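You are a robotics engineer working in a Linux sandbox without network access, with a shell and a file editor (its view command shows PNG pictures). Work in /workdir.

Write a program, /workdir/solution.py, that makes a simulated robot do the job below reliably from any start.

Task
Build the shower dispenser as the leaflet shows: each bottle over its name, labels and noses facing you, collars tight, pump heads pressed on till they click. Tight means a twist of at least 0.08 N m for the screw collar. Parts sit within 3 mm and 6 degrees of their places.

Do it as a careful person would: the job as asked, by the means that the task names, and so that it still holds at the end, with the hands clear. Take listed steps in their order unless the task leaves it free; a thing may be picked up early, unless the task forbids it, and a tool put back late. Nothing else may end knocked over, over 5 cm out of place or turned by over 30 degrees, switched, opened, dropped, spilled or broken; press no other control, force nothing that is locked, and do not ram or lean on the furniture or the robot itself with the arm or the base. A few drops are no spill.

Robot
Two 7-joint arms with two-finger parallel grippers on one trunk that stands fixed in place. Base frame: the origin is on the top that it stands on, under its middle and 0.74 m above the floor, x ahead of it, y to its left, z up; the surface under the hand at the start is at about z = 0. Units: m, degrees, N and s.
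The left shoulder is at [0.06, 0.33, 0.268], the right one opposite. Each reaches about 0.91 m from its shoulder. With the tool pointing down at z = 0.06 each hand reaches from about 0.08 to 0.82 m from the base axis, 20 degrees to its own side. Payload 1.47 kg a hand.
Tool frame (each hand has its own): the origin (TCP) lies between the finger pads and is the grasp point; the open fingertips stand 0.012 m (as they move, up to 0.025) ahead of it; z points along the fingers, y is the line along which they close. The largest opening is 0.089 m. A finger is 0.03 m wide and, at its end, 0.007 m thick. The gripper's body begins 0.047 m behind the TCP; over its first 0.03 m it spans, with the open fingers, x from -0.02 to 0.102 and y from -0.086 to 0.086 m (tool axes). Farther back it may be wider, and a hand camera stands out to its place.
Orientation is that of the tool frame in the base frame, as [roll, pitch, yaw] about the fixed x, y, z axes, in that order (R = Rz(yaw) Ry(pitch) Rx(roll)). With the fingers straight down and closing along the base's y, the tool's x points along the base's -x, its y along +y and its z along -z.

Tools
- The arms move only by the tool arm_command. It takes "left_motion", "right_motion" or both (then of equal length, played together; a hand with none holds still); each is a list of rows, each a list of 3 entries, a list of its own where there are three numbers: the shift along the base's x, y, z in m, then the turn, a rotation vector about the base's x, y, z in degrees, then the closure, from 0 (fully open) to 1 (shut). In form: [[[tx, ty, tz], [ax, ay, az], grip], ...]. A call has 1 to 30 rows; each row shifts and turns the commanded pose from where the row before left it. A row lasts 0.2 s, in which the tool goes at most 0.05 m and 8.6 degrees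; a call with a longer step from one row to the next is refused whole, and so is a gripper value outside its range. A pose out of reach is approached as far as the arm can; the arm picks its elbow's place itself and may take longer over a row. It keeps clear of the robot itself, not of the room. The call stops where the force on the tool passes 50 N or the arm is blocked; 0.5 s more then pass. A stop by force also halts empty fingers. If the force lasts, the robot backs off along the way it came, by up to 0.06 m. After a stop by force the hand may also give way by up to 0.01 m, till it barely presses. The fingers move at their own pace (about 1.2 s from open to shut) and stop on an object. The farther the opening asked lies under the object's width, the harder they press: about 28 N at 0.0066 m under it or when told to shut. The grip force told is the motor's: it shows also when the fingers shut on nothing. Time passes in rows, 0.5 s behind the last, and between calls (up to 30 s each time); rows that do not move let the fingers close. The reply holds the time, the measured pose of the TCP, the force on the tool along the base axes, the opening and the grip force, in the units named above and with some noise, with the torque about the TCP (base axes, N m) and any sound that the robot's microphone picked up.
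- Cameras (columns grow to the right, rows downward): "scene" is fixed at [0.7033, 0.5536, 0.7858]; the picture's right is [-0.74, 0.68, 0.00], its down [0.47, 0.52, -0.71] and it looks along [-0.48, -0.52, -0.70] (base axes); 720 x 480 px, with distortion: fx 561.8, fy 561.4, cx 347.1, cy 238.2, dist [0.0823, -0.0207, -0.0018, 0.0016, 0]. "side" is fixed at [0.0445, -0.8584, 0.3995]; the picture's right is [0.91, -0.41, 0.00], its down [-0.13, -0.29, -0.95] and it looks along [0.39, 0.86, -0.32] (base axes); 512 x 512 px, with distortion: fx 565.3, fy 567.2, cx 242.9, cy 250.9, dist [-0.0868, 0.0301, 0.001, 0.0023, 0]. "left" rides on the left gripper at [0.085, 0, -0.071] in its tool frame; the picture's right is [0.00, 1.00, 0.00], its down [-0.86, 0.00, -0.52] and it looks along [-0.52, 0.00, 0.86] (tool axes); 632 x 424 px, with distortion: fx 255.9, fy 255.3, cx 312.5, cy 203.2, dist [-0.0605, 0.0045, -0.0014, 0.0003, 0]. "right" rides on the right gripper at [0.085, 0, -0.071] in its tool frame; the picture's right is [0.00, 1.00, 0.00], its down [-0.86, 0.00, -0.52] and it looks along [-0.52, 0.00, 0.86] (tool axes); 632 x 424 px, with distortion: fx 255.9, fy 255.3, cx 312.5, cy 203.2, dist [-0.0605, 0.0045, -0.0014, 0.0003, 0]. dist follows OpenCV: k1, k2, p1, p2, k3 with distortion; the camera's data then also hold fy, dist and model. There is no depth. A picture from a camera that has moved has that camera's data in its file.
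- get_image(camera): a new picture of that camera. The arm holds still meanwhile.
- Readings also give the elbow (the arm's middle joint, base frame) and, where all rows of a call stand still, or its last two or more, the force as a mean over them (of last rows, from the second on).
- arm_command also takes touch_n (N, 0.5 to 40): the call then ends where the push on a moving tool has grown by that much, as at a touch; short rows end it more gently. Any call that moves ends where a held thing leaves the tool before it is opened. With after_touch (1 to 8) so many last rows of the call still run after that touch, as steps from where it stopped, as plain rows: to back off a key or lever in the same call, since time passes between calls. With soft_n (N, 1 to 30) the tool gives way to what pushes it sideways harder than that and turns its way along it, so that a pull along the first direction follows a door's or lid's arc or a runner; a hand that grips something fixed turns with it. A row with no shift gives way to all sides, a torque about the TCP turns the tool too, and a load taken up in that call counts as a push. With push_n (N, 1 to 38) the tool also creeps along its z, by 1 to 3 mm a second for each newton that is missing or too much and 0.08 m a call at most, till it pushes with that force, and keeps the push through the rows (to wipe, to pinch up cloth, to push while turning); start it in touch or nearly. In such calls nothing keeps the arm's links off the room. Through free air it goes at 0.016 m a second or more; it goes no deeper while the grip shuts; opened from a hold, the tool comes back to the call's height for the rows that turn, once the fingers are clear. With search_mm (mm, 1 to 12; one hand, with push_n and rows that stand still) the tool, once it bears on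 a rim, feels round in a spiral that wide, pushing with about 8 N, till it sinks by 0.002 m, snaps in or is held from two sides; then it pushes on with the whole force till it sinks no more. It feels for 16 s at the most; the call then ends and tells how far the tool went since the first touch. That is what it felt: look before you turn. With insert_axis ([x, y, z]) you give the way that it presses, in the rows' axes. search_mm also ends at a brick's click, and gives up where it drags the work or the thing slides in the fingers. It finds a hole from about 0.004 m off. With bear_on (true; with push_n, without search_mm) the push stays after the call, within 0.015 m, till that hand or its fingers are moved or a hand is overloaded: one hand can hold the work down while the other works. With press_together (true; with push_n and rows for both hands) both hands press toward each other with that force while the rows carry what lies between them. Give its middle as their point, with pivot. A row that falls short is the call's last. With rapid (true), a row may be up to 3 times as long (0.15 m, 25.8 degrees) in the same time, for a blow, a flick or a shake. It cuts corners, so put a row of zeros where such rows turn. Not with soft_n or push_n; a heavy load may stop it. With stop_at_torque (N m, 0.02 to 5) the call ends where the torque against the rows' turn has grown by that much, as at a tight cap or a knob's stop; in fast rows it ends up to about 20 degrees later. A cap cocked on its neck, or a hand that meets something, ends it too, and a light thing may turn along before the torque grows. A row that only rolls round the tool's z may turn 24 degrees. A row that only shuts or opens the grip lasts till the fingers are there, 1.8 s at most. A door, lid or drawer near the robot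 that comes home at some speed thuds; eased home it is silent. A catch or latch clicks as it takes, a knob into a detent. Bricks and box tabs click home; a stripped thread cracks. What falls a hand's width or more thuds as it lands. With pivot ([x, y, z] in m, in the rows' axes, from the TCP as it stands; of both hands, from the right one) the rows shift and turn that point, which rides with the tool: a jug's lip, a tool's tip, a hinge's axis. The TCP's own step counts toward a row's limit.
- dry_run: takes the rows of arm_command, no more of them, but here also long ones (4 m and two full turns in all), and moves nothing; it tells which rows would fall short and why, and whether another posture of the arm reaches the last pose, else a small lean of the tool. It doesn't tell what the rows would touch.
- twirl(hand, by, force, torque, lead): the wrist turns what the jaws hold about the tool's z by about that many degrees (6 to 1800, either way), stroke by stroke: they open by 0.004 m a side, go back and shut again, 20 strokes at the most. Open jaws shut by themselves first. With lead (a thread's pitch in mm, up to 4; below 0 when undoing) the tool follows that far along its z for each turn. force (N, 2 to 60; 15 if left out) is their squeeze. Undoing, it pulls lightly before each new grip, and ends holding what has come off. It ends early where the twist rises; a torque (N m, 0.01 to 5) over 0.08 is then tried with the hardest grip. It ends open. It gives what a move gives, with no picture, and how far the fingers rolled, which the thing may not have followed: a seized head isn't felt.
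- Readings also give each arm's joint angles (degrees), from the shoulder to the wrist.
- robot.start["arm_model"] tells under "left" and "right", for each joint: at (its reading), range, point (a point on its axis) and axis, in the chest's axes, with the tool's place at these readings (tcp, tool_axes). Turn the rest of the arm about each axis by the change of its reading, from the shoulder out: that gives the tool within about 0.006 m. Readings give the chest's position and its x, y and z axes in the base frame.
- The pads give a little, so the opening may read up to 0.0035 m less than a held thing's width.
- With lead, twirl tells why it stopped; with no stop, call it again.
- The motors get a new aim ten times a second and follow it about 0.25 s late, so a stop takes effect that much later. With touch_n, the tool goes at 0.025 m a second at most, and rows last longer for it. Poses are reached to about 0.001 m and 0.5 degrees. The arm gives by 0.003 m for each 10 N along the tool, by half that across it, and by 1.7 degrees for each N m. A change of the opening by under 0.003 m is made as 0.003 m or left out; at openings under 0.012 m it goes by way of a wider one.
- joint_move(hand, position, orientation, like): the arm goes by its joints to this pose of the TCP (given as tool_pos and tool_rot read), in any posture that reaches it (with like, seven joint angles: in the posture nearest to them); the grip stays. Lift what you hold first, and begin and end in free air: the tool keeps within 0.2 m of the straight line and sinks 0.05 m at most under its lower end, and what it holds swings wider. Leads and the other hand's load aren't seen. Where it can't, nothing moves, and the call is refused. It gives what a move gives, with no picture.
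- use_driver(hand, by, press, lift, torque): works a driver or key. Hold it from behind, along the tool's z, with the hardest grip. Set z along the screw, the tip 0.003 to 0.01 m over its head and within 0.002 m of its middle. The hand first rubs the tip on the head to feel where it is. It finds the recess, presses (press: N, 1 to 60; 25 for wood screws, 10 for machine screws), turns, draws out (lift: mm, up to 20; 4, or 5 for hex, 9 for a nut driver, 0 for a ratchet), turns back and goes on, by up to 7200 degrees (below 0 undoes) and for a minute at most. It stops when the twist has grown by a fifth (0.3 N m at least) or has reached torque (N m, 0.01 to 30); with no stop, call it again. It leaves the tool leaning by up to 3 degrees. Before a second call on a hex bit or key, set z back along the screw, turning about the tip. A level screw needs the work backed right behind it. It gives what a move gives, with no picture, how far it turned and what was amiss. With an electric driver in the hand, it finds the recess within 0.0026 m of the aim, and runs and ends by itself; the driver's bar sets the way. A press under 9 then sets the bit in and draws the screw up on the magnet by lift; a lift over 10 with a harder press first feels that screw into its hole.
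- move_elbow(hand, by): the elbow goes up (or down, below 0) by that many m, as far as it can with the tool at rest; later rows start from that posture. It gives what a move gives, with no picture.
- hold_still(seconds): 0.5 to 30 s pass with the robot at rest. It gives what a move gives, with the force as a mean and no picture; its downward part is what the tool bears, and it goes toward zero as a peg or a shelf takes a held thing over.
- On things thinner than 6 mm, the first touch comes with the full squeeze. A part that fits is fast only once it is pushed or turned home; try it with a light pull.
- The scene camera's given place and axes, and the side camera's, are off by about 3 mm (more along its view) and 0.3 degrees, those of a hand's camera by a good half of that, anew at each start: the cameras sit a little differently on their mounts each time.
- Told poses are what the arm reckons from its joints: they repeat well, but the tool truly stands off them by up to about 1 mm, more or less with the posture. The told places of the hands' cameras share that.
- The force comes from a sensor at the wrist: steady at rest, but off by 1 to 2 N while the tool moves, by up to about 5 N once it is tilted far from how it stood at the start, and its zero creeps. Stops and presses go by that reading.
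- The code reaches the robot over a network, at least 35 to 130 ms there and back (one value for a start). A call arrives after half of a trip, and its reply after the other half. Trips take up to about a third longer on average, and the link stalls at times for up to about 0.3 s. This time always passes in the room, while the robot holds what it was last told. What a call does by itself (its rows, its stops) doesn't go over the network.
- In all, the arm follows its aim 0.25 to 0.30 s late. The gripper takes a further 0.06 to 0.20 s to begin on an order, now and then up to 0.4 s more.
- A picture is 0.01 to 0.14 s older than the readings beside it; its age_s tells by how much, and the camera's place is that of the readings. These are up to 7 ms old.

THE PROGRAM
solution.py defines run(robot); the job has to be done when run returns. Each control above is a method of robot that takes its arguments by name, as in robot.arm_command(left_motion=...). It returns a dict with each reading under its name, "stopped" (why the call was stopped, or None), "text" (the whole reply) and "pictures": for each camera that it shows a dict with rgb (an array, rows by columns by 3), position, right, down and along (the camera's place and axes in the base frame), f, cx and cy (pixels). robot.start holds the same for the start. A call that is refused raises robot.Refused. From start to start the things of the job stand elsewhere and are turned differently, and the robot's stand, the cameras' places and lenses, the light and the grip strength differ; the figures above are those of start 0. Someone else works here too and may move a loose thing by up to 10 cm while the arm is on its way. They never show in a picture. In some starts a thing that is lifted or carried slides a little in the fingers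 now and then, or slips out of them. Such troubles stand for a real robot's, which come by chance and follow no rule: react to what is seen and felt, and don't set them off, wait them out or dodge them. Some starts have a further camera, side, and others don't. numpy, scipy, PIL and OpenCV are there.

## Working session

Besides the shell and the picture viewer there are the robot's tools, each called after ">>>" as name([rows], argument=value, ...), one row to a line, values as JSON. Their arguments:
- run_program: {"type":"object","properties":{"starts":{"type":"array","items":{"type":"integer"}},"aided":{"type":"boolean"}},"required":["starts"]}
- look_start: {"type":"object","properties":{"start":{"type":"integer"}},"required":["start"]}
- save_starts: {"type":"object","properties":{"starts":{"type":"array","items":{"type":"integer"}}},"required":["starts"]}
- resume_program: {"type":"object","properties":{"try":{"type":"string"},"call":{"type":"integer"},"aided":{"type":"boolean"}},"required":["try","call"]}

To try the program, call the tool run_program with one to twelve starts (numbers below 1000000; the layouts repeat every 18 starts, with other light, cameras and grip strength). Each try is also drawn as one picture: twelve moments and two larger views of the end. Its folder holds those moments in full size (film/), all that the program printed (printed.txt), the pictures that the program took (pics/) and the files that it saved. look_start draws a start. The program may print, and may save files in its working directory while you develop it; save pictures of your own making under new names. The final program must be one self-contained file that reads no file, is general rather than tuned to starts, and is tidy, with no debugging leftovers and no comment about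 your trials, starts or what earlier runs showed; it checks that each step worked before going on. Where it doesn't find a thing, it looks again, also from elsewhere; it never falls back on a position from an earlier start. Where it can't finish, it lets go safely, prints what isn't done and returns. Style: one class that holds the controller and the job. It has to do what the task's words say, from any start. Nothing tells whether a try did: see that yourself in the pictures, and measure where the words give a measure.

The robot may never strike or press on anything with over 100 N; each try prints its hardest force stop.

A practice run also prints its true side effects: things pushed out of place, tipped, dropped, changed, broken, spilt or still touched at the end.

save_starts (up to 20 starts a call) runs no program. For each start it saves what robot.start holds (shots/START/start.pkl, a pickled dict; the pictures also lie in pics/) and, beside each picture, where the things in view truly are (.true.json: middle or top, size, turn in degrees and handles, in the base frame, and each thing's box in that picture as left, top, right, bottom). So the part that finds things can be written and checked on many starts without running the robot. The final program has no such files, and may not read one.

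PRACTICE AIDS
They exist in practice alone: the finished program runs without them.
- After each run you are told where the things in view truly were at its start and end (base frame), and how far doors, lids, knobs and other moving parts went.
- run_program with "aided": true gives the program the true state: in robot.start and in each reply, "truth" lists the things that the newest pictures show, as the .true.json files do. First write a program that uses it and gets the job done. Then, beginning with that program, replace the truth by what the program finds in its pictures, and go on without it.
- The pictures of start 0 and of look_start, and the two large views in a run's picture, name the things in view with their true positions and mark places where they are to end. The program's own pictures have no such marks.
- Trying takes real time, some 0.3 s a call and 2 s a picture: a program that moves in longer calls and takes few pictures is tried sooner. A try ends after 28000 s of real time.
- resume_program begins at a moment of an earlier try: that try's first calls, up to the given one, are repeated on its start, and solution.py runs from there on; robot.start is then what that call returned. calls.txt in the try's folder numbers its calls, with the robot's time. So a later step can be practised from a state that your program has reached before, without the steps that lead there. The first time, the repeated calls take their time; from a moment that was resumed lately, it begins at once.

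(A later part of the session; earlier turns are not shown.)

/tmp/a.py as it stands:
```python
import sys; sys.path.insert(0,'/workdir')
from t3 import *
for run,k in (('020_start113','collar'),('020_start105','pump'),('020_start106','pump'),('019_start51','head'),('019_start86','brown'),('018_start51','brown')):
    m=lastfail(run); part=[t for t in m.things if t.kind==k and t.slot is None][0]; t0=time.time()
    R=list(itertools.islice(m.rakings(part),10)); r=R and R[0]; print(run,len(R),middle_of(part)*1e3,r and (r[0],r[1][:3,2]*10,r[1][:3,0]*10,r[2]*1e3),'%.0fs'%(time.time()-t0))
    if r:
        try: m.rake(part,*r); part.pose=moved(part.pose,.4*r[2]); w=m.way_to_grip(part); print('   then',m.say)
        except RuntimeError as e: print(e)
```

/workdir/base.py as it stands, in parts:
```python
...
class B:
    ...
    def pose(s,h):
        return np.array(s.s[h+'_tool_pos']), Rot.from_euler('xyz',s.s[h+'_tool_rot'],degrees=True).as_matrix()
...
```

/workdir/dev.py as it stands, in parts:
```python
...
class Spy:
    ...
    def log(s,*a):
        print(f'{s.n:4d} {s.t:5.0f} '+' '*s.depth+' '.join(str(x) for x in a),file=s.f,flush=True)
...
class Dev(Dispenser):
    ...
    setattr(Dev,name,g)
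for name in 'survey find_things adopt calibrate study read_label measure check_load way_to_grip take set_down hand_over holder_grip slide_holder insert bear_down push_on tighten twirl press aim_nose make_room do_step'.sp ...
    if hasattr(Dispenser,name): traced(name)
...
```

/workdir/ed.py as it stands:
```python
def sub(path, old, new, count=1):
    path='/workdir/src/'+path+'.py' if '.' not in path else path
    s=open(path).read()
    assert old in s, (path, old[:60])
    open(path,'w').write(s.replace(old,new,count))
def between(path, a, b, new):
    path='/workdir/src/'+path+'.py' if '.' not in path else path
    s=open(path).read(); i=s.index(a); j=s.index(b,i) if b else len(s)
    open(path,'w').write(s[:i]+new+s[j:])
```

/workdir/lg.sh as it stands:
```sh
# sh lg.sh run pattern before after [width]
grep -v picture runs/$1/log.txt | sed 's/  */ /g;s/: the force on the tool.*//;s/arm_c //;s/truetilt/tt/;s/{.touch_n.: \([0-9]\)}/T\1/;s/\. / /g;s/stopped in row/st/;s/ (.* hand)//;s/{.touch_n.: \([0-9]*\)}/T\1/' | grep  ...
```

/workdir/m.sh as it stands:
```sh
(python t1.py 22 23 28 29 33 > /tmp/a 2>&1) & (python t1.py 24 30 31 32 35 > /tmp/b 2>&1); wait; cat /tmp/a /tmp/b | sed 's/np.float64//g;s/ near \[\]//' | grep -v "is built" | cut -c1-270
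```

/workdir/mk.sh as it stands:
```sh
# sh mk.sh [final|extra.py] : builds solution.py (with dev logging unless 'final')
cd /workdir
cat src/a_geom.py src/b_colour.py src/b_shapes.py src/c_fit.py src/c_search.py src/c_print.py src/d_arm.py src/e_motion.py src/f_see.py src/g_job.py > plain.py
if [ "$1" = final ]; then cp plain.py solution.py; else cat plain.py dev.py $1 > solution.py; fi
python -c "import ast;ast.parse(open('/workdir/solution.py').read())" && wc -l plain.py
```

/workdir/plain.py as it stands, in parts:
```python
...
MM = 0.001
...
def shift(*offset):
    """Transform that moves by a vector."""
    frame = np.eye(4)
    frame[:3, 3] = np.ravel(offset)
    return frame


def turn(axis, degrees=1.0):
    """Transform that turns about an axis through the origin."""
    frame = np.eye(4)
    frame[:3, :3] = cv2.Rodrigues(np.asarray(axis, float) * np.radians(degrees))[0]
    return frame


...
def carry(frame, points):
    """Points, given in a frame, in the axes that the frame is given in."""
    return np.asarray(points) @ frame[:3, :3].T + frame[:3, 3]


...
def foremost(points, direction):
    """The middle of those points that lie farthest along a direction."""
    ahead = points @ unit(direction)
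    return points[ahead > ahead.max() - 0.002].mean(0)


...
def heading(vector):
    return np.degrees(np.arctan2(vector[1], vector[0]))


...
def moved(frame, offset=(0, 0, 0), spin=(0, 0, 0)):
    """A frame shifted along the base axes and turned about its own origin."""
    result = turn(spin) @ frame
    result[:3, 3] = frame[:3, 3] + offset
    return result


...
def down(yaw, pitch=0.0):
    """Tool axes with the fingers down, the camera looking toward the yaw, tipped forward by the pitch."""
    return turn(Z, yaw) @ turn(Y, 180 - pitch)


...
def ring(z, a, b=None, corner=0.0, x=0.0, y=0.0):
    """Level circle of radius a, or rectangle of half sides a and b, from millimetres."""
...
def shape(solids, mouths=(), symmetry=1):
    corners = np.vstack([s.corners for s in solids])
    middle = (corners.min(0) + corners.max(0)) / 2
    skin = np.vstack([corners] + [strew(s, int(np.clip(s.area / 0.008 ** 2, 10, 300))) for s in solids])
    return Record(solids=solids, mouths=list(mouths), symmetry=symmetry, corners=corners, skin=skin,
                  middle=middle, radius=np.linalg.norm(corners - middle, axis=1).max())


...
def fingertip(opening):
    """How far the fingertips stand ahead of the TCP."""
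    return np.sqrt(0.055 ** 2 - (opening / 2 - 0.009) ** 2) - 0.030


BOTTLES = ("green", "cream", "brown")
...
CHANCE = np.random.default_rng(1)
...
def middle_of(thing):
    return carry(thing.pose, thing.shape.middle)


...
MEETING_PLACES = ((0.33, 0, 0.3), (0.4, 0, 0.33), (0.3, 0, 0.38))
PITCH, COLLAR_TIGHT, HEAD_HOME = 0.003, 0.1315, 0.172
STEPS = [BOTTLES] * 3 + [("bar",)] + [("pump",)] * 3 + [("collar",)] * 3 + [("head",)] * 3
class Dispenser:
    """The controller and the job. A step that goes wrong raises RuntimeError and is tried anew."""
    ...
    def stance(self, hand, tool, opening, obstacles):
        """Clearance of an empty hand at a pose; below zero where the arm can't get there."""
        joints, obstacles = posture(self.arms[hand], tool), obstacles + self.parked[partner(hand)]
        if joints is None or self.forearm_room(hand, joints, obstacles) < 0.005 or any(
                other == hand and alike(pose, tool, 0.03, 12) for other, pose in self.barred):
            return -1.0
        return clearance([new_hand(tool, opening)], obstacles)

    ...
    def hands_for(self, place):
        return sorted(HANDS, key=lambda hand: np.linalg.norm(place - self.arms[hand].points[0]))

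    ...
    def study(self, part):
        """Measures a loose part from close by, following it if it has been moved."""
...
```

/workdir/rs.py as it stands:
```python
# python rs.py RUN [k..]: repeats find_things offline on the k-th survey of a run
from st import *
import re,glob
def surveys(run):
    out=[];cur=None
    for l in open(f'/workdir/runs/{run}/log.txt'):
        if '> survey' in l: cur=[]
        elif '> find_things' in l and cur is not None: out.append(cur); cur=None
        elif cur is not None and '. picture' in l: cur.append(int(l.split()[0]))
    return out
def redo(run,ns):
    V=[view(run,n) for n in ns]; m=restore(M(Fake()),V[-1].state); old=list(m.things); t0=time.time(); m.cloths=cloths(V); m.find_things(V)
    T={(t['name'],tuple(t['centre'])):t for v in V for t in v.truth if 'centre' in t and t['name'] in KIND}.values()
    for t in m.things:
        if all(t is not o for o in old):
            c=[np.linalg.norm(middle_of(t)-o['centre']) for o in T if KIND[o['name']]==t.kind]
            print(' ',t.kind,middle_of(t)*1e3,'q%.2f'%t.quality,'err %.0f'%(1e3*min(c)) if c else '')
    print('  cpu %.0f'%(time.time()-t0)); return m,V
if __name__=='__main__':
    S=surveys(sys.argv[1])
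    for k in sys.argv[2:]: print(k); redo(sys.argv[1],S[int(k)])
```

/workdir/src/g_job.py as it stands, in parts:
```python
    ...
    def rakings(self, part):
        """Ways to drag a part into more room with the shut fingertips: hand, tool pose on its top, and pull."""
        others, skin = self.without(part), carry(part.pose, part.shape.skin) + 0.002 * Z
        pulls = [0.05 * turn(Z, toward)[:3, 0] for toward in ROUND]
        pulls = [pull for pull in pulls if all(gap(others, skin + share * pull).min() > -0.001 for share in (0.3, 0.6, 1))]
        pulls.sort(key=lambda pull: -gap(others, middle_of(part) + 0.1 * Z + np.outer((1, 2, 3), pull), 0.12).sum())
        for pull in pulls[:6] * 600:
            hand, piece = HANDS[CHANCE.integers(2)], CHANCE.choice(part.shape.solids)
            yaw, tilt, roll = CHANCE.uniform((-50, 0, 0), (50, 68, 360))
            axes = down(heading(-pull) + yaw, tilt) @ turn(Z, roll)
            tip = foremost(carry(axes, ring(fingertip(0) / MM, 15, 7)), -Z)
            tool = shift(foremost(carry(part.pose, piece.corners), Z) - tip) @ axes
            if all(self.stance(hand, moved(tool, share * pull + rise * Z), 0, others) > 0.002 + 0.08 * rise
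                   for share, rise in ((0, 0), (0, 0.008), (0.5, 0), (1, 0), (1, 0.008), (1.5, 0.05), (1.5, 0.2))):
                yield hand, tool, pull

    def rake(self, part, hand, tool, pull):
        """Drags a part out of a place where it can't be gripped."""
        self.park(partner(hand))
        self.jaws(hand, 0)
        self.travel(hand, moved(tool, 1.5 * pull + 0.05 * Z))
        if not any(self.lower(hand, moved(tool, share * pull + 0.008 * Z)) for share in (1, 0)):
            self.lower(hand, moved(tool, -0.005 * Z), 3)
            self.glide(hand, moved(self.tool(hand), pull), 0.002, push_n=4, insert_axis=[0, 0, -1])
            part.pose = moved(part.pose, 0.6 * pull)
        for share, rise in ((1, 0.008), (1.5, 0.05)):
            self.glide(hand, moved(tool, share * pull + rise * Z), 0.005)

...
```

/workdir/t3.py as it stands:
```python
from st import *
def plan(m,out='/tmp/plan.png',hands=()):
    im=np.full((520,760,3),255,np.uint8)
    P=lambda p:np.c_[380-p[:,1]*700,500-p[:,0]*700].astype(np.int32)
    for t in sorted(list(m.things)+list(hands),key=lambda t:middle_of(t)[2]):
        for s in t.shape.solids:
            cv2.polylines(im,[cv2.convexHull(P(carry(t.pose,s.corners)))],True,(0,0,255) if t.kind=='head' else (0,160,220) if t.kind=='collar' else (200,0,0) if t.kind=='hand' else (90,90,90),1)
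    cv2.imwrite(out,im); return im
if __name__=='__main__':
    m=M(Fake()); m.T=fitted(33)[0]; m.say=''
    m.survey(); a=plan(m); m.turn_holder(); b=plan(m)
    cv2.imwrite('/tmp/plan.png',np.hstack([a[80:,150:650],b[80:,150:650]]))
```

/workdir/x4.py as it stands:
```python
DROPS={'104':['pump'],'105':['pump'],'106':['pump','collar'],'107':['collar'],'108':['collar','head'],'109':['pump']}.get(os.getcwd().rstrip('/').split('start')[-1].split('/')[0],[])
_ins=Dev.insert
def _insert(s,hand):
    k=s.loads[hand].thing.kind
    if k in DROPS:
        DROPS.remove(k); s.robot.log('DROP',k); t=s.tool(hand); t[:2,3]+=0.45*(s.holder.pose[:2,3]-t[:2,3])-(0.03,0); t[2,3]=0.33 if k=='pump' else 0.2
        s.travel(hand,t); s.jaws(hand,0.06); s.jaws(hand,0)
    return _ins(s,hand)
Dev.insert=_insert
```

```bash
cd /workdir && python - <<'E'
from ed import *
between('g_job','        for pull in pulls[:6] * 600:','    def rake(self','''        for pull, piece, hand in itertools.product(pulls[:6], part.shape.solids, self.hands_for(middle_of(part))):
            most, best = -1, Record(angles=np.zeros(3))
            for count in range(240):
                angles = CHANCE.uniform((-50, 0, 0), (50, 65, 360)) if count < 120 else CHANCE.normal(best.angles, 7)
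                axes = down(heading(-pull) + angles[0], angles[1]) @ turn(Z, angles[2])
                tip = foremost(carry(axes, ring(fingertip(0) / MM, 15, 7)), -Z)
                tool = shift(foremost(carry(part.pose, piece.corners), Z) - tip) @ axes
                rooms = (self.stance(hand, moved(tool, share * pull + rise * Z), 0, others) - 0.08 * rise
                         for share, rise in RAKING)
                rooms = list(itertools.takewhile(lambda room: room > most, rooms))
                if len(rooms) == len(RAKING):
                    most, best = min(rooms), Record(angles=angles, tool=tool)
            if most > 0.002:
                yield hand, best.tool, pull

''')
sub('e_motion','PITCH, COLLAR_TIGHT','RAKING = ((0, 0), (0, 0.008), (0.5, 0), (1, 0), (1, 0.008), (1.5, 0.05), (1.5, 0.2))\nPITCH, COLLAR_TIGHT')
E
sh mk.sh; sed -i 's/rakings(part),10)/rakings(part),3)/' /tmp/a.py; timeout 570 python /tmp/a.py
```

```text
1992 plain.py
020_start113 3 [ 386.2 -175.7   18.6] ('left', array([ 8.7, -2.5, -4.2]), array([ 3.6, -2.6,  9. ]), array([-48.3, -12.9,   0. ])) 19s
   then  coR4
020_start105 1 [306.7 -92.5   7.9] ('right', array([ 7.2,  2. , -6.6]), array([6.4, 1.6, 7.5]), array([-50.,   0.,   0.])) 33s
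the right arm finds no free way
020_start106 3 [309.1 -40.6   7.7] ('left', array([ 7.7,  2.5, -5.9]), array([ 2.7, -9.6, -0.7]), array([-48.3,  12.9,   0. ])) 22s
   then  puR23*
019_start51 3 [ 363.6 -124.6    9.9] ('right', array([-1.3, -4.1, -9. ]), array([ 0.7,  9. , -4.3]), array([25. , 43.3,  0. ])) 27s
   then  heR8*
019_start86 3 [160.7 -29.8  22.1] ('right', array([-5.8,  5. , -6.4]), array([-6.2,  2.4,  7.5]), array([ 12.9, -48.3,   0. ])) 9s
   then  brR14*
018_start51 3 [84.6 62.5 21.3] ('left', array([-6.2,  1.7, -7.6]), array([-1.9, -9.8, -0.7]), array([25. , 43.3,  0. ])) 3s
   then  brL17*
```

```bash
cd /workdir && sed -i "s/set_down hand_over holder_grip/set_down rake hand_over holder_grip/" dev.py && cp x4.py x6.py && cat >> x6.py <<'E'
RAKE={'130':[('collar',),('head',),BOTTLES],'137':[('head',),BOTTLES,('collar',)]}.get(os.getcwd().rstrip('/').split('start')[-1].split('/')[0],[])
_ph=Dispenser.place_holder
def _place(s):
    while RAKE:
        kinds=RAKE.pop(); p=min((t for t in s.things if t.kind in kinds),key=lambda t:t.pose[2,2]*(1 if t.kind in BOTTLES else -1)); s.study(p)
        r=next(s.rakings(p),None)
        if r: s.robot.log('RAKE',r[2]*1e3,r[1][:3,2]*10); s.rake(p,*r); s.study(p)
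    return _ph(s)
Dev.place_holder=_place
E
sh mk.sh x6.py; timeout 570 sh m.sh | grep -v '^  ' | cut -c1-200
```

```text
1992 plain.py
22  Hr3/3 grL0 brL0 crL7*s crL0 baL2 puR1 puR0 puR0 coR5[7s] coR3[3s] coR1 heR1 heR2 heR18*[9s]P heR5* bad 22 sim 1512 cpu 88
23  ? Hr18/18 ? grL0 crL0 brL0 baL3 puR1 puR0 puR0 coR3[3s] coR2 coR4[3s] heR1 heR1 heR21*[3s]P heR7*[3s] bad 0 sim 1503 cpu 167
28  Hr7/7 crL0 grL18*P grR10*s grL0 brL8*s brR0 baL1 puR0 puR0 puR1 coR2 coR2 coR7*[5s]s coR0 heR2 heR1 heR2 bad 0 sim 1610 cpu 84
29  Hl5/5 brL2 crL1 grL10*s grL0 baL3 puR0 puR0 puR0 coR3[3s] coR3 coR4 heR1 heR2 heR2 bad 0 sim 1430 cpu 61
33  ? Hl6/6 ? brL0 grL0 crL0 baL3 puR1 puR1 puR0 coR3[3s] coR2 coR3 heR20*[10s]P heR0 heR1 heR2 bad 0 sim 1477 cpu 110
24  ? Hr14/14 ? grL0 crL0 brL9*s brR0 baL1 puR1 puR0 puR0 coR2 coR2 coR4 heR1 heR1 heR22*P heR6* bad 0 sim 1572 cpu 89
30  Hr25/25 brL0 grL0 crL0 baL1 puR1 puR1 puR1 coR1 coR2 coR3[3s] heR3 heR3 heR5* bad 0 sim 1419 cpu 100
31  Hl16/16 grL0 crL0 brL0 baL1 puR1 puR0 puR0 coR3[3s] coR2 coR1 heR2 heR1 heR6* bad 0 sim 1405 cpu 62
32  Hr19/19 crL0 grL6*s grL0 brL8*s brR0 baL1 puR0 puR0 puR0 coR4[4s] coR2 coR3 heR1 heR1 heR1 bad 0 sim 1505 cpu 95
35  Hr8/8 crL0 brL0 grL0 baL1 puR1 puR0 puR1 coR2 coR2 coR2 heR2 heR1 heR5* bad 0 sim 1410 cpu 85
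```

>>> run_program(starts=[113,105,106,107,130,137,120,121,124,125,126,127], aided=true)

```text
start 113: the program ran to its end; ended at 1604 s after 700 calls; force stops 1, the hardest at 50 N; side effects: none; picture: runs/022_start113/film.png
truly, at the start (base frame, m): slate holder middle [0.281, -0.005, 0.068], turned 29.0 degrees; square green bottle middle [0.441, 0.278, 0.068], turned 21.0 degrees; square cream bottle middle [0.351, 0.411, 0.076], turned -90.0 degrees; square brown bottle middle [0.441, 0.423, 0.068], turned -17.0 degrees; locking bar middle [0.265, 0.326, 0.02], turned -90.0 degrees; dip-tube pump middle [0.39, -0.175, 0.088], turned -90.0 degrees; dip-tube pump middle [0.39, -0.23, 0.088], turned -90.0 degrees; dip-tube pump middle [0.39, -0.285, 0.088], turned -90.0 degrees; screw collar middle [0.32, -0.175, 0.019], turned -90.0 degrees; pump head middle [0.252, -0.175, 0.019], turned -90.0 degrees; screw collar middle [0.32, -0.23, 0.019], turned -90.0 degrees; pump head middle [0.252, -0.23, 0.019], turned -90.0 degrees; screw collar middle [0.334, -0.303, 0.019], turned 140.0 degrees; pump head middle [0.199, -0.337, 0.009], turned -98.0 degrees; pump board middle [0.32, -0.23, 0.065], turned -90.0 degrees; dispenser leaflet middle [0.552, -0.035, 0.133], turned -85.0 degrees
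truly, at the end (base frame, m): slate holder middle [0.304, 0.038, 0.068], turned -90.0 degrees; square green bottle middle [0.305, 0.104, 0.082], turned -89.0 degrees; square cream bottle middle [0.304, 0.038, 0.082], turned -90.0 degrees; square brown bottle middle [0.305, -0.029, 0.082], turned -89.0 degrees; locking bar middle [0.304, 0.038, 0.125], turned 90.0 degrees; dip-tube pump middle [0.305, 0.104, 0.107], turned -68.0 degrees; dip-tube pump middle [0.304, 0.038, 0.107], turned -48.0 degrees; dip-tube pump middle [0.306, -0.028, 0.107], turned 139.0 degrees; screw collar middle [0.305, 0.104, 0.143], turned -46.0 degrees; pump head middle [0.289, 0.104, 0.183], turned -89.0 degrees; screw collar middle [0.304, 0.038, 0.143], turned -88.0 degrees; pump head middle [0.288, 0.037, 0.184], turned -89.0 degrees; screw collar middle [0.305, -0.029, 0.143], turned -100.0 degrees; pump head middle [0.29, -0.028, 0.184], turned -90.0 degrees; bottle board middle [0.31, 0.326, 0.008], turned -90.0 degrees
Trouble: a cream wasn't found.
The dispenser is built.

start 105: the program ran to its end; ended at 1830 s after 762 calls; force stops 0; side effects: none; picture: runs/022_start105/film.png
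truly, at the start (base frame, m): slate holder middle [0.242, 0.046, 0.068], turned -89.0 degrees; square green bottle middle [0.379, 0.314, 0.068], turned 17.0 degrees; square cream bottle middle [0.385, 0.402, 0.068], turned 48.0 degrees; square brown bottle middle [0.326, 0.218, 0.076], turned 90.0 degrees; locking bar middle [0.215, 0.34, 0.02], turned -90.0 degrees; dip-tube pump middle [0.34, -0.175, 0.088], turned -90.0 degrees; dip-tube pump middle [0.34, -0.23, 0.088], turned -90.0 degrees; dip-tube pump middle [0.34, -0.285, 0.088], turned -90.0 degrees; screw collar middle [0.294, -0.142, 0.019], turned 157.0 degrees; pump head middle [0.201, -0.139, 0.019], turned -145.0 degrees; screw collar middle [0.376, -0.329, 0.016], turned 94.0 degrees; pump head middle [0.363, -0.125, 0.011], turned -98.0 degrees; screw collar middle [0.208, -0.253, 0.019], turned -102.0 degrees; pump head middle [0.228, -0.308, 0.019], turned -171.0 degrees; pump board middle [0.27, -0.23, 0.065], turned -90.0 degrees; yellow t-shirt middle [0.506, -0.392, 0.031], its own corners (two of the hem, then the upper outer ends) [[0.474, -0.403, 0.009], [0.5, -0.41, 0.001], [0.564, -0.478, 0.001], [0.479, -0.292, 0.002]], the middle of its top edge [0.549, -0.375, 0.002], 22% lying open
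truly, at the end (base frame, m): slate holder middle [0.242, 0.046, 0.068], turned -89.0 degrees; square green bottle middle [0.241, 0.112, 0.082], turned -89.0 degrees; square cream bottle middle [0.242, 0.047, 0.082], turned -89.0 degrees; square brown bottle middle [0.243, -0.02, 0.082], turned -88.0 degrees; locking bar middle [0.242, 0.046, 0.125], turned 91.0 degrees; dip-tube pump middle [0.242, -0.02, 0.107], turned -92.0 degrees; dip-tube pump middle [0.241, 0.112, 0.107], turned -5.0 degrees; dip-tube pump middle [0.242, 0.046, 0.107], turned 177.0 degrees; screw collar middle [0.241, 0.112, 0.143], turned -50.0 degrees; pump head middle [0.226, 0.111, 0.184], turned -89.0 degrees; screw collar middle [0.242, 0.047, 0.143], turned -24.0 degrees; pump head middle [0.226, 0.046, 0.184], turned -88.0 degrees; screw collar middle [0.243, -0.02, 0.143], turned -177.0 degrees; pump head middle [0.227, -0.02, 0.185], turned -88.0 degrees; bottle board middle [0.26, 0.34, 0.008], turned -90.0 degrees
Trouble: the pump slipped out of the right hand.
The dispenser is built.

start 106: the program ran to its end; ended at 2394 s after 1121 calls; force stops 0; side effects: none; picture: runs/022_start106/film.png
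truly, at the start (base frame, m): slate holder middle [0.229, 0.096, 0.068], turned -148.0 degrees; square green bottle middle [0.377, 0.476, 0.068], turned 132.0 degrees; square cream bottle middle [0.387, 0.365, 0.068], turned 179.0 degrees; square brown bottle middle [0.275, 0.358, 0.076], turned -80.0 degrees; locking bar middle [0.213, 0.395, 0.02], turned -89.0 degrees; dip-tube pump middle [0.34, -0.125, 0.088], turned -90.0 degrees; dip-tube pump middle [0.34, -0.18, 0.088], turned -90.0 degrees; dip-tube pump middle [0.34, -0.235, 0.088], turned -90.0 degrees; screw collar middle [0.223, -0.126, 0.019], turned 180.0 degrees; pump head middle [0.264, -0.056, 0.011], turned -87.0 degrees; screw collar middle [0.27, -0.18, 0.019], turned -90.0 degrees; pump head middle [0.202, -0.18, 0.019], turned -90.0 degrees; screw collar middle [0.173, -0.248, 0.019], turned -34.0 degrees; pump head middle [0.243, -0.299, 0.011], turned -1.0 degrees; dispenser leaflet middle [0.509, 0.054, 0.133], turned -94.0 degrees; pump board middle [0.27, -0.18, 0.065], turned -90.0 degrees
truly, at the end (base frame, m): slate holder middle [0.304, 0.125, 0.068], turned -90.0 degrees; square green bottle middle [0.305, 0.191, 0.082], turned -89.0 degrees; square cream bottle middle [0.305, 0.125, 0.082], turned -90.0 degrees; square brown bottle middle [0.305, 0.059, 0.082], turned -89.0 degrees; locking bar middle [0.304, 0.125, 0.125], turned -90.0 degrees; dip-tube pump middle [0.304, 0.059, 0.107], turned -132.0 degrees; dip-tube pump middle [0.304, 0.191, 0.107], turned 5.0 degrees; dip-tube pump middle [0.305, 0.126, 0.107], turned 5.0 degrees; screw collar middle [0.305, 0.059, 0.143], turned 167.0 degrees; pump head middle [0.289, 0.191, 0.185], turned -90.0 degrees; screw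 collar middle [0.305, 0.191, 0.143], turned -82.0 degrees; pump head middle [0.288, 0.059, 0.184], turned -91.0 degrees; screw collar middle [0.305, 0.125, 0.143], turned 99.0 degrees; pump head middle [0.289, 0.126, 0.184], turned -90.0 degrees; bottle board middle [0.258, 0.396, 0.008], turned -89.0 degrees
Trouble: the pump slipped out of the right hand.
Trouble: the collar slipped out of the right hand.
Trouble: the left hand didn't get hold of a collar.
Trouble: the left hand didn't get hold of a collar.
Trouble: the head slipped out of the right hand.
Trouble: the head slipped out of the left hand.
The dispenser is built.

start 107: the program ran to its end; ended at 1734 s after 744 calls; force stops 0; side effects: none; picture: runs/022_start107/film.png
truly, at the start (base frame, m): slate holder middle [0.376, -0.01, 0.068], turned -63.0 degrees; square green bottle middle [0.487, 0.312, 0.068], turned -93.0 degrees; square cream bottle middle [0.43, 0.197, 0.076], turned -50.0 degrees; square brown bottle middle [0.389, 0.314, 0.076], turned 119.0 degrees; locking bar middle [0.315, 0.29, 0.02], turned -90.0 degrees; dip-tube pump middle [0.44, -0.225, 0.088], turned -90.0 degrees; dip-tube pump middle [0.44, -0.28, 0.088], turned -90.0 degrees; dip-tube pump middle [0.44, -0.335, 0.088], turned -90.0 degrees; screw collar middle [0.37, -0.225, 0.019], turned -90.0 degrees; pump head middle [0.307, -0.192, 0.019], turned -103.0 degrees; screw collar middle [0.37, -0.28, 0.019], turned -90.0 degrees; pump head middle [0.281, -0.266, 0.019], turned 111.0 degrees; screw collar middle [0.381, -0.382, 0.017], turned -113.0 degrees; pump head middle [0.299, -0.431, 0.011], turned -87.0 degrees; dispenser leaflet middle [0.597, -0.044, 0.133], turned -88.0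 degrees; pump board middle [0.37, -0.28, 0.065], turned -90.0 degrees
truly, at the end (base frame, m): slate holder middle [0.308, 0.014, 0.068], turned -90.0 degrees; square green bottle middle [0.308, 0.08, 0.082], turned -90.0 degrees; square cream bottle middle [0.308, 0.013, 0.082], turned -90.0 degrees; square brown bottle middle [0.307, -0.052, 0.082], turned -90.0 degrees; locking bar middle [0.308, 0.014, 0.125], turned 90.0 degrees; dip-tube pump middle [0.309, 0.079, 0.107], turned 176.0 degrees; dip-tube pump middle [0.308, 0.014, 0.107], turned 86.0 degrees; dip-tube pump middle [0.307, -0.052, 0.107], turned 89.0 degrees; screw collar middle [0.308, 0.013, 0.143], turned 150.0 degrees; pump head middle [0.293, 0.079, 0.184], turned -90.0 degrees; screw collar middle [0.308, 0.08, 0.143], turned -78.0 degrees; pump head middle [0.292, 0.014, 0.184], turned -90.0 degrees; screw collar middle [0.307, -0.052, 0.143], turned -17.0 degrees; pump head middle [0.292, -0.051, 0.184], turned -91.0 degrees
Trouble: the holder isn't where it was.
Trouble: the collar slipped out of the right hand.
The dispenser is built.

start 130: the program ran to its end; ended at 2222 s after 1010 calls; force stops 0; side effects: none; picture: runs/022_start130/film.png
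truly, at the start (base frame, m): slate holder middle [0.371, -0.07, 0.068], turned -77.0 degrees; square green bottle middle [0.377, 0.132, 0.076], turned 77.0 degrees; square cream bottle middle [0.457, 0.287, 0.023], turned -27.0 degrees; square brown bottle middle [0.442, 0.214, 0.068], turned 10.0 degrees; locking bar middle [0.265, 0.24, 0.02], turned -90.0 degrees; dip-tube pump middle [0.39, -0.275, 0.088], turned -90.0 degrees; dip-tube pump middle [0.39, -0.33, 0.088], turned -90.0 degrees; dip-tube pump middle [0.39, -0.385, 0.088], turned -90.0 degrees; screw collar middle [0.338, -0.245, 0.019], turned 77.0 degrees; pump head middle [0.265, -0.17, 0.011], turned 6.0 degrees; screw collar middle [0.32, -0.33, 0.019], turned -90.0 degrees; pump head middle [0.245, -0.351, 0.019], turned -117.0 degrees; screw collar middle [0.262, -0.436, 0.016], turned 163.0 degrees; pump head middle [0.17, -0.23, 0.011], turned -5.0 degrees; yellow t-shirt middle [0.556, -0.491, 0.031], its own corners (two of the hem, then the upper outer ends) [[0.524, -0.503, 0.009], [0.55, -0.51, 0.001], [0.614, -0.578, 0.001], [0.529, -0.392, 0.002]], the middle of its top edge [0.6, -0.475, 0.002], 22% lying open; pump board middle [0.32, -0.33, 0.065], turned -90.0 degrees
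truly, at the end (base frame, m): slate holder middle [0.37, -0.041, 0.068], turned -90.0 degrees; square green bottle middle [0.37, 0.025, 0.082], turned -88.0 degrees; square cream bottle middle [0.37, -0.041, 0.082], turned -89.0 degrees; square brown bottle middle [0.371, -0.107, 0.082], turned -90.0 degrees; locking bar middle [0.37, -0.04, 0.125], turned -89.0 degrees; dip-tube pump middle [0.369, 0.025, 0.107], turned -17.0 degrees; dip-tube pump middle [0.37, -0.041, 0.107], turned -8.0 degrees; dip-tube pump middle [0.371, -0.106, 0.107], turned -10.0 degrees; screw collar middle [0.37, 0.025, 0.143], turned 58.0 degrees; pump head middle [0.354, -0.041, 0.184], turned -89.0 degrees; screw collar middle [0.37, -0.041, 0.143], turned -132.0 degrees; pump head middle [0.353, 0.026, 0.184], turned -90.0 degrees; screw collar middle [0.371, -0.107, 0.143], turned -105.0 degrees; pump head middle [0.356, -0.106, 0.184], turned -90.0 degrees; pump board middle [0.32, -0.33, 0.065], turned -90.0 degrees
Trouble: the cream slipped out of the left hand.
Trouble: a head isn't where it seemed to be.
Trouble: the head slipped out of the right hand.
Trouble: the head isn't where it was.
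The dispenser is built.

start 137: the program ran to its end; ended at 1754 s after 774 calls; force stops 0; side effects: none; picture: runs/022_start137/film.png
truly, at the start (base frame, m): slate holder middle [0.235, 0.104, 0.068], turned -100.0 degrees; square green bottle middle [0.371, 0.195, 0.023], turned 158.0 degrees; square cream bottle middle [0.36, 0.421, 0.073], turned 135.0 degrees; square brown bottle middle [0.374, 0.34, 0.068], turned 165.0 degrees; locking bar middle [0.215, 0.39, 0.02], turned -90.0 degrees; dip-tube pump middle [0.34, -0.125, 0.088], turned -90.0 degrees; dip-tube pump middle [0.34, -0.18, 0.088], turned -90.0 degrees; dip-tube pump middle [0.34, -0.235, 0.088], turned -90.0 degrees; screw collar middle [0.291, -0.129, 0.019], turned -29.0 degrees; pump head middle [0.197, -0.077, 0.019], turned -144.0 degrees; screw collar middle [0.362, -0.288, 0.016], turned -93.0 degrees; pump head middle [0.149, -0.151, 0.011], turned -78.0 degrees; screw collar middle [0.272, -0.264, 0.019], turned 31.0 degrees; pump head middle [0.189, -0.265, 0.019], turned -40.0 degrees; dispenser leaflet middle [0.513, 0.083, 0.133], turned -89.0 degrees; pump board middle [0.27, -0.18, 0.065], turned -90.0 degrees
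truly, at the end (base frame, m): slate holder middle [0.25, 0.105, 0.068], turned -90.0 degrees; square green bottle middle [0.25, 0.17, 0.082], turned -89.0 degrees; square cream bottle middle [0.25, 0.105, 0.082], turned -90.0 degrees; square brown bottle middle [0.251, 0.038, 0.082], turned -90.0 degrees; locking bar middle [0.25, 0.104, 0.125], turned 91.0 degrees; dip-tube pump middle [0.25, 0.17, 0.107], turned -17.0 degrees; dip-tube pump middle [0.25, 0.105, 0.107], turned 178.0 degrees; dip-tube pump middle [0.251, 0.038, 0.107], turned 173.0 degrees; screw collar middle [0.25, 0.17, 0.143], turned -12.0 degrees; pump head middle [0.235, 0.038, 0.184], turned -90.0 degrees; screw collar middle [0.251, 0.038, 0.143], turned 135.0 degrees; pump head middle [0.235, 0.17, 0.184], turned -90.0 degrees; screw collar middle [0.25, 0.105, 0.143], turned -89.0 degrees; pump head middle [0.235, 0.105, 0.184], turned -90.0 degrees; bottle board middle [0.26, 0.39, 0.008], turned -90.0 degrees
The dispenser is built.

start 120: the program ran to its end; ended at 1454 s after 617 calls; force stops 0; side effects: none; picture: runs/022_start120/film.png
truly, at the start (base frame, m): slate holder middle [0.354, -0.097, 0.068], turned 37.0 degrees; square green bottle middle [0.469, 0.083, 0.068], turned 176.0 degrees; square cream bottle middle [0.386, 0.256, 0.076], turned 16.0 degrees; square brown bottle middle [0.369, 0.159, 0.076], turned 96.0 degrees; locking bar middle [0.301, 0.18, 0.02], turned -86.0 degrees; dip-tube pump middle [0.44, -0.325, 0.088], turned -90.0 degrees; dip-tube pump middle [0.44, -0.38, 0.088], turned -90.0 degrees; dip-tube pump middle [0.44, -0.435, 0.088], turned -90.0 degrees; screw collar middle [0.366, -0.247, 0.011], turned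 91.0 degrees; pump head middle [0.375, -0.314, 0.019], turned -148.0 degrees; screw collar middle [0.37, -0.38, 0.019], turned -90.0 degrees; pump head middle [0.262, -0.313, 0.011], turned 177.0 degrees; screw collar middle [0.387, -0.464, 0.019], turned -58.0 degrees; pump head middle [0.301, -0.533, 0.011], turned -86.0 degrees; pump board middle [0.37, -0.38, 0.065], turned -90.0 degrees; yellow t-shirt middle [0.606, -0.542, 0.031], its own corners (two of the hem, then the upper outer ends) [[0.574, -0.553, 0.009], [0.6, -0.56, 0.001], [0.664, -0.628, 0.001], [0.579, -0.442, 0.002]], the middle of its top edge [0.649, -0.525, 0.002], 22% lying open
truly, at the end (base frame, m): slate holder middle [0.22, -0.067, 0.068], turned -90.0 degrees; square green bottle middle [0.22, -0.001, 0.082], turned -90.0 degrees; square cream bottle middle [0.22, -0.066, 0.082], turned -90.0 degrees; square brown bottle middle [0.219, -0.133, 0.082], turned -89.0 degrees; locking bar middle [0.22, -0.067, 0.125], turned -90.0 degrees; dip-tube pump middle [0.221, 0.0, 0.107], turned 9.0 degrees; dip-tube pump middle [0.22, -0.066, 0.107], turned 142.0 degrees; dip-tube pump middle [0.219, -0.133, 0.107], turned 74.0 degrees; screw collar middle [0.22, -0.001, 0.143], turned 164.0 degrees; pump head middle [0.205, -0.066, 0.184], turned -90.0 degrees; screw collar middle [0.22, -0.066, 0.143], turned -92.0 degrees; pump head middle [0.205, 0.0, 0.184], turned -90.0 degrees; screw collar middle [0.219, -0.133, 0.143], turned -46.0 degrees; pump head middle [0.204, -0.133, 0.184], turned -90.0 degrees; pump board middle [0.369, -0.38, 0.065], turned -90.0 degrees
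The dispenser is built.

start 121: the program ran to its end; ended at 1468 s after 642 calls; force stops 0; side effects: none; picture: runs/022_start121/film.png
truly, at the start (base frame, m): slate holder middle [0.337, 0.086, 0.068], turned 141.0 degrees; square green bottle middle [0.472, 0.28, 0.068], turned 35.0 degrees; square cream bottle middle [0.482, 0.352, 0.068], turned 88.0 degrees; square brown bottle middle [0.42, 0.423, 0.076], turned 170.0 degrees; locking bar middle [0.315, 0.39, 0.02], turned -90.0 degrees; dip-tube pump middle [0.44, -0.125, 0.088], turned -90.0 degrees; dip-tube pump middle [0.44, -0.18, 0.088], turned -90.0 degrees; dip-tube pump middle [0.44, -0.235, 0.088], turned -90.0 degrees; screw collar middle [0.311, -0.079, 0.018], turned 93.0 degrees; pump head middle [0.368, -0.087, 0.019], turned -149.0 degrees; screw collar middle [0.39, -0.182, 0.019], turned -14.0 degrees; pump head middle [0.294, -0.329, 0.011], turned -95.0 degrees; screw collar middle [0.362, -0.254, 0.019], turned 171.0 degrees; pump head middle [0.273, -0.205, 0.019], turned 178.0 degrees; dispenser leaflet middle [0.623, 0.03, 0.133], turned -89.0 degrees; pump board middle [0.37, -0.18, 0.065], turned -90.0 degrees
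truly, at the end (base frame, m): slate holder middle [0.338, 0.118, 0.068], turned -90.0 degrees; square green bottle middle [0.338, 0.184, 0.082], turned -90.0 degrees; square cream bottle middle [0.338, 0.119, 0.082], turned -90.0 degrees; square brown bottle middle [0.339, 0.051, 0.082], turned -90.0 degrees; locking bar middle [0.338, 0.118, 0.125], turned -90.0 degrees; dip-tube pump middle [0.338, 0.183, 0.107], turned 159.0 degrees; dip-tube pump middle [0.337, 0.119, 0.107], turned 163.0 degrees; dip-tube pump middle [0.339, 0.051, 0.107], turned -174.0 degrees; screw collar middle [0.339, 0.051, 0.143], turned 6.0 degrees; pump head middle [0.322, 0.183, 0.184], turned -90.0 degrees; screw collar middle [0.338, 0.184, 0.143], turned -22.0 degrees; pump head middle [0.323, 0.051, 0.184], turned -90.0 degrees; screw collar middle [0.338, 0.119, 0.143], turned 35.0 degrees; pump head middle [0.321, 0.119, 0.183], turned -90.0 degrees; bottle board middle [0.36, 0.39, 0.008], turned -90.0 degrees
The dispenser is built.

start 124: the program ran to its end; ended at 1356 s after 589 calls; force stops 0; side effects: none; picture: runs/022_start124/film.png
truly, at the start (base frame, m): slate holder middle [0.229, 0.096, 0.068], turned -148.0 degrees; square green bottle middle [0.377, 0.476, 0.068], turned 132.0 degrees; square cream bottle middle [0.387, 0.365, 0.068], turned 179.0 degrees; square brown bottle middle [0.275, 0.358, 0.076], turned -80.0 degrees; locking bar middle [0.213, 0.395, 0.02], turned -89.0 degrees; dip-tube pump middle [0.34, -0.125, 0.088], turned -90.0 degrees; dip-tube pump middle [0.34, -0.18, 0.088], turned -90.0 degrees; dip-tube pump middle [0.34, -0.235, 0.088], turned -90.0 degrees; screw collar middle [0.223, -0.126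, 0.019], turned 180.0 degrees; pump head middle [0.264, -0.056, 0.011], turned -87.0 degrees; screw collar middle [0.27, -0.18, 0.019], turned -90.0 degrees; pump head middle [0.202, -0.18, 0.019], turned -90.0 degrees; screw collar middle [0.173, -0.248, 0.019], turned -34.0 degrees; pump head middle [0.243, -0.299, 0.011], turned -1.0 degrees; dispenser leaflet middle [0.509, 0.054, 0.133], turned -94.0 degrees; pump board middle [0.27, -0.18, 0.065], turned -90.0 degrees
truly, at the end (base frame, m): slate holder middle [0.301, 0.125, 0.068], turned -91.0 degrees; square green bottle middle [0.302, 0.191, 0.082], turned -89.0 degrees; square cream bottle middle [0.301, 0.125, 0.082], turned -90.0 degrees; square brown bottle middle [0.301, 0.059, 0.082], turned -90.0 degrees; locking bar middle [0.301, 0.125, 0.125], turned -90.0 degrees; dip-tube pump middle [0.303, 0.191, 0.107], turned 3.0 degrees; dip-tube pump middle [0.301, 0.124, 0.107], turned 6.0 degrees; dip-tube pump middle [0.3, 0.059, 0.107], turned 5.0 degrees; screw collar middle [0.302, 0.191, 0.143], turned 108.0 degrees; pump head middle [0.287, 0.191, 0.184], turned -90.0 degrees; screw collar middle [0.301, 0.125, 0.143], turned -47.0 degrees; pump head middle [0.285, 0.124, 0.185], turned -91.0 degrees; screw collar middle [0.301, 0.059, 0.143], turned 100.0 degrees; pump head middle [0.285, 0.059, 0.185], turned -91.0 degrees; bottle board middle [0.258, 0.396, 0.008], turned -89.0 degrees
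The dispenser is built.

start 125: the program ran to its end; ended at 1368 s after 598 calls; force stops 0; side effects: none; picture: runs/022_start125/film.png
truly, at the start (base frame, m): slate holder middle [0.376, -0.01, 0.068], turned -63.0 degrees; square green bottle middle [0.487, 0.312, 0.068], turned -93.0 degrees; square cream bottle middle [0.43, 0.197, 0.076], turned -50.0 degrees; square brown bottle middle [0.389, 0.314, 0.076], turned 119.0 degrees; locking bar middle [0.315, 0.29, 0.02], turned -90.0 degrees; dip-tube pump middle [0.44, -0.225, 0.088], turned -90.0 degrees; dip-tube pump middle [0.44, -0.28, 0.088], turned -90.0 degrees; dip-tube pump middle [0.44, -0.335, 0.088], turned -90.0 degrees; screw collar middle [0.37, -0.225, 0.019], turned -90.0 degrees; pump head middle [0.307, -0.192, 0.019], turned -103.0 degrees; screw collar middle [0.37, -0.28, 0.019], turned -90.0 degrees; pump head middle [0.281, -0.266, 0.019], turned 111.0 degrees; screw collar middle [0.381, -0.382, 0.017], turned -113.0 degrees; pump head middle [0.299, -0.431, 0.011], turned -87.0 degrees; dispenser leaflet middle [0.597, -0.044, 0.133], turned -88.0 degrees; pump board middle [0.37, -0.28, 0.065], turned -90.0 degrees
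truly, at the end (base frame, m): slate holder middle [0.332, 0.006, 0.068], turned -90.0 degrees; square green bottle middle [0.333, 0.073, 0.082], turned -90.0 degrees; square cream bottle middle [0.333, 0.006, 0.082], turned -89.0 degrees; square brown bottle middle [0.333, -0.061, 0.082], turned -90.0 degrees; locking bar middle [0.332, 0.006, 0.125], turned -90.0 degrees; dip-tube pump middle [0.333, 0.072, 0.107], turned -28.0 degrees; dip-tube pump middle [0.333, 0.005, 0.107], turned -45.0 degrees; dip-tube pump middle [0.333, -0.06, 0.107], turned 121.0 degrees; screw collar middle [0.333, 0.073, 0.143], turned -132.0 degrees; pump head middle [0.317, 0.072, 0.184], turned -90.0 degrees; screw collar middle [0.333, 0.006, 0.143], turned -78.0 degrees; pump head middle [0.317, 0.005, 0.184], turned -90.0 degrees; screw collar middle [0.333, -0.061, 0.143], turned -15.0 degrees; pump head middle [0.318, -0.06, 0.184], turned -91.0 degrees
The dispenser is built.

start 126: the program ran to its end; ended at 1382 s after 605 calls; force stops 0; side effects: none; picture: runs/022_start126/film.png
truly, at the start (base frame, m): slate holder middle [0.345, -0.038, 0.068], turned 179.0 degrees; square green bottle middle [0.402, 0.181, 0.076], turned -54.0 degrees; square cream bottle middle [0.487, 0.262, 0.068], turned -161.0 degrees; square brown bottle middle [0.378, 0.37, 0.076], turned -62.0 degrees; locking bar middle [0.305, 0.29, 0.02], turned -91.0 degrees; dip-tube pump middle [0.44, -0.225, 0.088], turned -90.0 degrees; dip-tube pump middle [0.44, -0.28, 0.088], turned -90.0 degrees; dip-tube pump middle [0.44, -0.335, 0.088], turned -90.0 degrees; screw collar middle [0.382, -0.194, 0.019], turned -151.0 degrees; pump head middle [0.302, -0.225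, 0.019], turned -90.0 degrees; screw collar middle [0.377, -0.29, 0.019], turned 87.0 degrees; pump head middle [0.308, -0.298, 0.019], turned 53.0 degrees; screw collar middle [0.377, -0.355, 0.019], turned 168.0 degrees; pump head middle [0.281, -0.397, 0.011], turned -17.0 degrees; pump board middle [0.37, -0.28, 0.065], turned -90.0 degrees; dispenser leaflet middle [0.618, -0.016, 0.133], turned -92.0 degrees
truly, at the end (base frame, m): slate holder middle [0.285, 0.009, 0.068], turned -89.0 degrees; square green bottle middle [0.284, 0.075, 0.082], turned -88.0 degrees; square cream bottle middle [0.285, 0.009, 0.082], turned -89.0 degrees; square brown bottle middle [0.287, -0.057, 0.082], turned -89.0 degrees; locking bar middle [0.285, 0.01, 0.125], turned -89.0 degrees; dip-tube pump middle [0.284, 0.075, 0.107], turned -24.0 degrees; dip-tube pump middle [0.286, 0.009, 0.107], turned 87.0 degrees; dip-tube pump middle [0.287, -0.056, 0.107], turned -168.0 degrees; screw collar middle [0.284, 0.075, 0.143], turned -12.0 degrees; pump head middle [0.268, 0.075, 0.184], turned -90.0 degrees; screw collar middle [0.285, 0.009, 0.143], turned 118.0 degrees; pump head middle [0.27, 0.009, 0.184], turned -91.0 degrees; screw collar middle [0.287, -0.057, 0.143], turned -148.0 degrees; pump head middle [0.271, -0.056, 0.184], turned -89.0 degrees
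The dispenser is built.

start 127: the program ran to its end; ended at 1367 s after 612 calls; force stops 0; side effects: none; picture: runs/022_start127/film.png
truly, at the start (base frame, m): slate holder middle [0.281, 0.089, 0.068], turned -86.0 degrees; square green bottle middle [0.384, 0.456, 0.068], turned 43.0 degrees; square cream bottle middle [0.3, 0.475, 0.076], turned -90.0 degrees; square brown bottle middle [0.316, 0.294, 0.076], turned 107.0 degrees; locking bar middle [0.215, 0.39, 0.02], turned -90.0 degrees; dip-tube pump middle [0.34, -0.125, 0.088], turned -90.0 degrees; dip-tube pump middle [0.34, -0.18, 0.088], turned -90.0 degrees; dip-tube pump middle [0.34, -0.235, 0.088], turned -90.0 degrees; screw collar middle [0.262, -0.076, 0.016], turned 171.0 degrees; pump head middle [0.202, -0.125, 0.019], turned -90.0 degrees; screw collar middle [0.27, -0.18, 0.019], turned -90.0 degrees; pump head middle [0.191, -0.06, 0.01], turned 173.0 degrees; screw collar middle [0.278, -0.267, 0.019], turned 14.0 degrees; pump head middle [0.182, -0.244, 0.019], turned 142.0 degrees; pump board middle [0.27, -0.18, 0.065], turned -90.0 degrees; yellow t-shirt middle [0.506, -0.342, 0.031], its own corners (two of the hem, then the upper outer ends) [[0.474, -0.353, 0.009], [0.5, -0.36, 0.001], [0.564, -0.428, 0.001], [0.479, -0.242, 0.002]], the middle of its top edge [0.55, -0.325, 0.002], 22% lying open
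truly, at the end (base frame, m): slate holder middle [0.308, 0.104, 0.068], turned -90.0 degrees; square green bottle middle [0.308, 0.17, 0.082], turned -88.0 degrees; square cream bottle middle [0.309, 0.104, 0.082], turned -89.0 degrees; square brown bottle middle [0.308, 0.038, 0.082], turned -89.0 degrees; locking bar middle [0.308, 0.104, 0.125], turned 90.0 degrees; dip-tube pump middle [0.308, 0.169, 0.107], turned -13.0 degrees; dip-tube pump middle [0.308, 0.103, 0.107], turned 0.0 degrees; dip-tube pump middle [0.308, 0.038, 0.107], turned 1.0 degrees; screw collar middle [0.308, 0.17, 0.143], turned 130.0 degrees; pump head middle [0.293, 0.103, 0.184], turned -89.0 degrees; screw collar middle [0.309, 0.104, 0.143], turned -74.0 degrees; pump head middle [0.293, 0.169, 0.184], turned -90.0 degrees; screw collar middle [0.308, 0.038, 0.143], turned -103.0 degrees; pump head middle [0.292, 0.038, 0.184], turned -90.0 degrees; bottle board middle [0.26, 0.39, 0.008], turned -90.0 degrees
The dispenser is built.
```

```bash
cd /workdir; sh lg.sh 022_start113 'stops so far' 9 1 170 1; for r in 130 137 113 105 106; do echo $r; grep -h 'RAKE\|> rake\|< study' runs/022_start$r/log.txt | grep -B1 -A1 'RAKE\|> rake' | grep -v '^--' | sed 's/  */ /g' | cut -c1-120; done
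```

```text
 524 1305  r p [304.5 103.8 222.8] F [-0.7 0.2 15.5] o 0.0 
 525 1306  r p [304.6 103.9 222.7] F [-0.8 0 18.1] o 0.0 
 526 1308  r p [304.3 104.2 222.7] F [-0.5 -0.5 20.8] o 0.0 
 527 1309  r p [304.5 104.2 222.6] F [-0.8 -0.4 23.3] o 0.0 
 528 1310  r p [304.4 103.9 222.5] F [-0.6 0.1 25.7] o 0.0 
 529 1311  r p [304.3 103.8 222.4] F [-0.9 0 28.2] o 0.0 
 530 1313  r p [304.5 103.7 222.2] F [-1.2 0 30.7] o 0.0 
 531 1314  r p [304.2 102.4 218.7] F [ 0.9 -0.1 1.7] o 0.0 st 3
 531 1314 < bear_down cpu0 True
 532 1315  r p [304.2 102.3 258.4] F [ 0.3 -0.1 0 ] o 0.0 stops so far: 1, the hardest at 50 N
 532 1315 > aim_nose head [288.8 102.9 183.4] y-89.0 t0.1 q0.68
130
 55 124 < study cpu2 cream [456.5 287.1 22.7] y-127.5 t90.2 q0.39 ERR [-0.5 0.1 -0.3] dy-100.5 truetilt 90 
 55 124 RAKE [25. 43.3 0. ] [ 0.9 -4.8 -8.7]
 55 124 > rake cream [456.5 287.1 22.7] y-127.5 t90.2 q0.39 left
 72 173 < study cpu2 cream [481.8 330.3 22.9] y-138.4 t90.1 q0.36 ERR [-0.2 0.3 -0.1] dy-101.4 truetilt 90 
 81 188 < study cpu2 head [ 245.4 -350.7 18.4] y-117.0 t0.0 q0.70 ERR [ 0.4 0.3 -0.6] dy0.0 truetilt 0 
 81 188 RAKE [-25. -43.3 0. ] [ 1.4 7. -7. ]
 81 188 > rake head [ 245.4 -350.7 18.4] y-117.0 t0.0 q0.70 right
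 102 240 < study cpu2 head [ 219.7 -393.2 18.5] y-117.2 t0.0 q0.79 ERR [ 0.7 -0.2 -0.5] dy-0.2 truetilt 0 
 111 258 < study cpu2 collar [ 338. -244.7 19. ] y46.9 t0.0 q0.40 ERR [-0. 0.3 -0. ] dy0.0 truetilt 0 
 111 258 RAKE [-50. 0. 0.] [ 7.8 -4.4 -4.3]
 111 258 > rake collar [ 338. -244.7 19. ] y46.9 t0.0 q0.40 right
 132 311 < study cpu2 collar [ 335.7 -226.8 16.5] y-163.7 t24.3 q0.56 ERR [ 0.7 0.2 -0.5] dy0.0 truetilt 24 
137
 52 115 < study cpu2 collar [ 291.3 -128.6 18.6] y134.8 t0.0 q0.54 ERR [ 0.3 0.4 -0.4] dy0.0 truetilt 0 
 52 115 RAKE [-50. 0. 0.] [ 8.2 0.4 -5.7]
 52 115 > rake collar [ 291.3 -128.6 18.6] y134.8 t0.0 q0.54 right
 81 186 < study cpu8 collar [ 285.4 -124.4 18.4] y57.9 t0.0 q0.47 ERR [ 0.4 0.6 -0.6] dy0.0 truetilt 0 
 92 211 < study cpu2 green [371.7 194.9 22.6] y20.8 t90.4 q0.54 ERR [ 0.7 -0.1 -0.4] dy-137.2 truetilt 90 
 92 211 RAKE [ -0. -50. 0.] [-1.7 2. -9.7]
 92 211 > rake green [371.7 194.9 22.6] y20.8 t90.4 q0.54 left
 111 264 < study cpu2 green [373. 145.9 22.4] y-166.4 t90.1 q0.52 ERR [ 0. -0.1 -0.6] dy82.6 truetilt 90 
 124 290 < study cpu3 head [197.2 -77. 18.1] y-144.1 t0.0 q0.63 ERR [ 0.2 -0. -0.9] dy-0.1 truetilt 0 
 124 290 RAKE [-43.3 -25. 0. ] [ 1.3 0.2 -9.9]
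 124 290 > rake head [197.2 -77. 18.1] y-144.1 t0.0 q0.63 right
 145 341 < study cpu4 head [190.3 -80.8 12.1] y-88.7 t73.9 q0.74 ERR [ 0.3 0.2 -0.9] dy0.3 truetilt 74 
113
105
106
 545 1254 < study cpu2 collar [369.1 20.1 14.8] y141.2 t90.7 q0.42 ERR [ 1.1 0.1 -1.2] dy0.0 truetilt 90 
 545 1254 > rake collar [369.1 20.1 14.8] y141.2 t90.7 q0.42 left
 567 1315 < study cpu2 collar [381.1 46.4 10.4] y-105.1 t0.0 q0.62 ERR [ 0.1 0.4 -0.6] dy0.0 truetilt 0 
```

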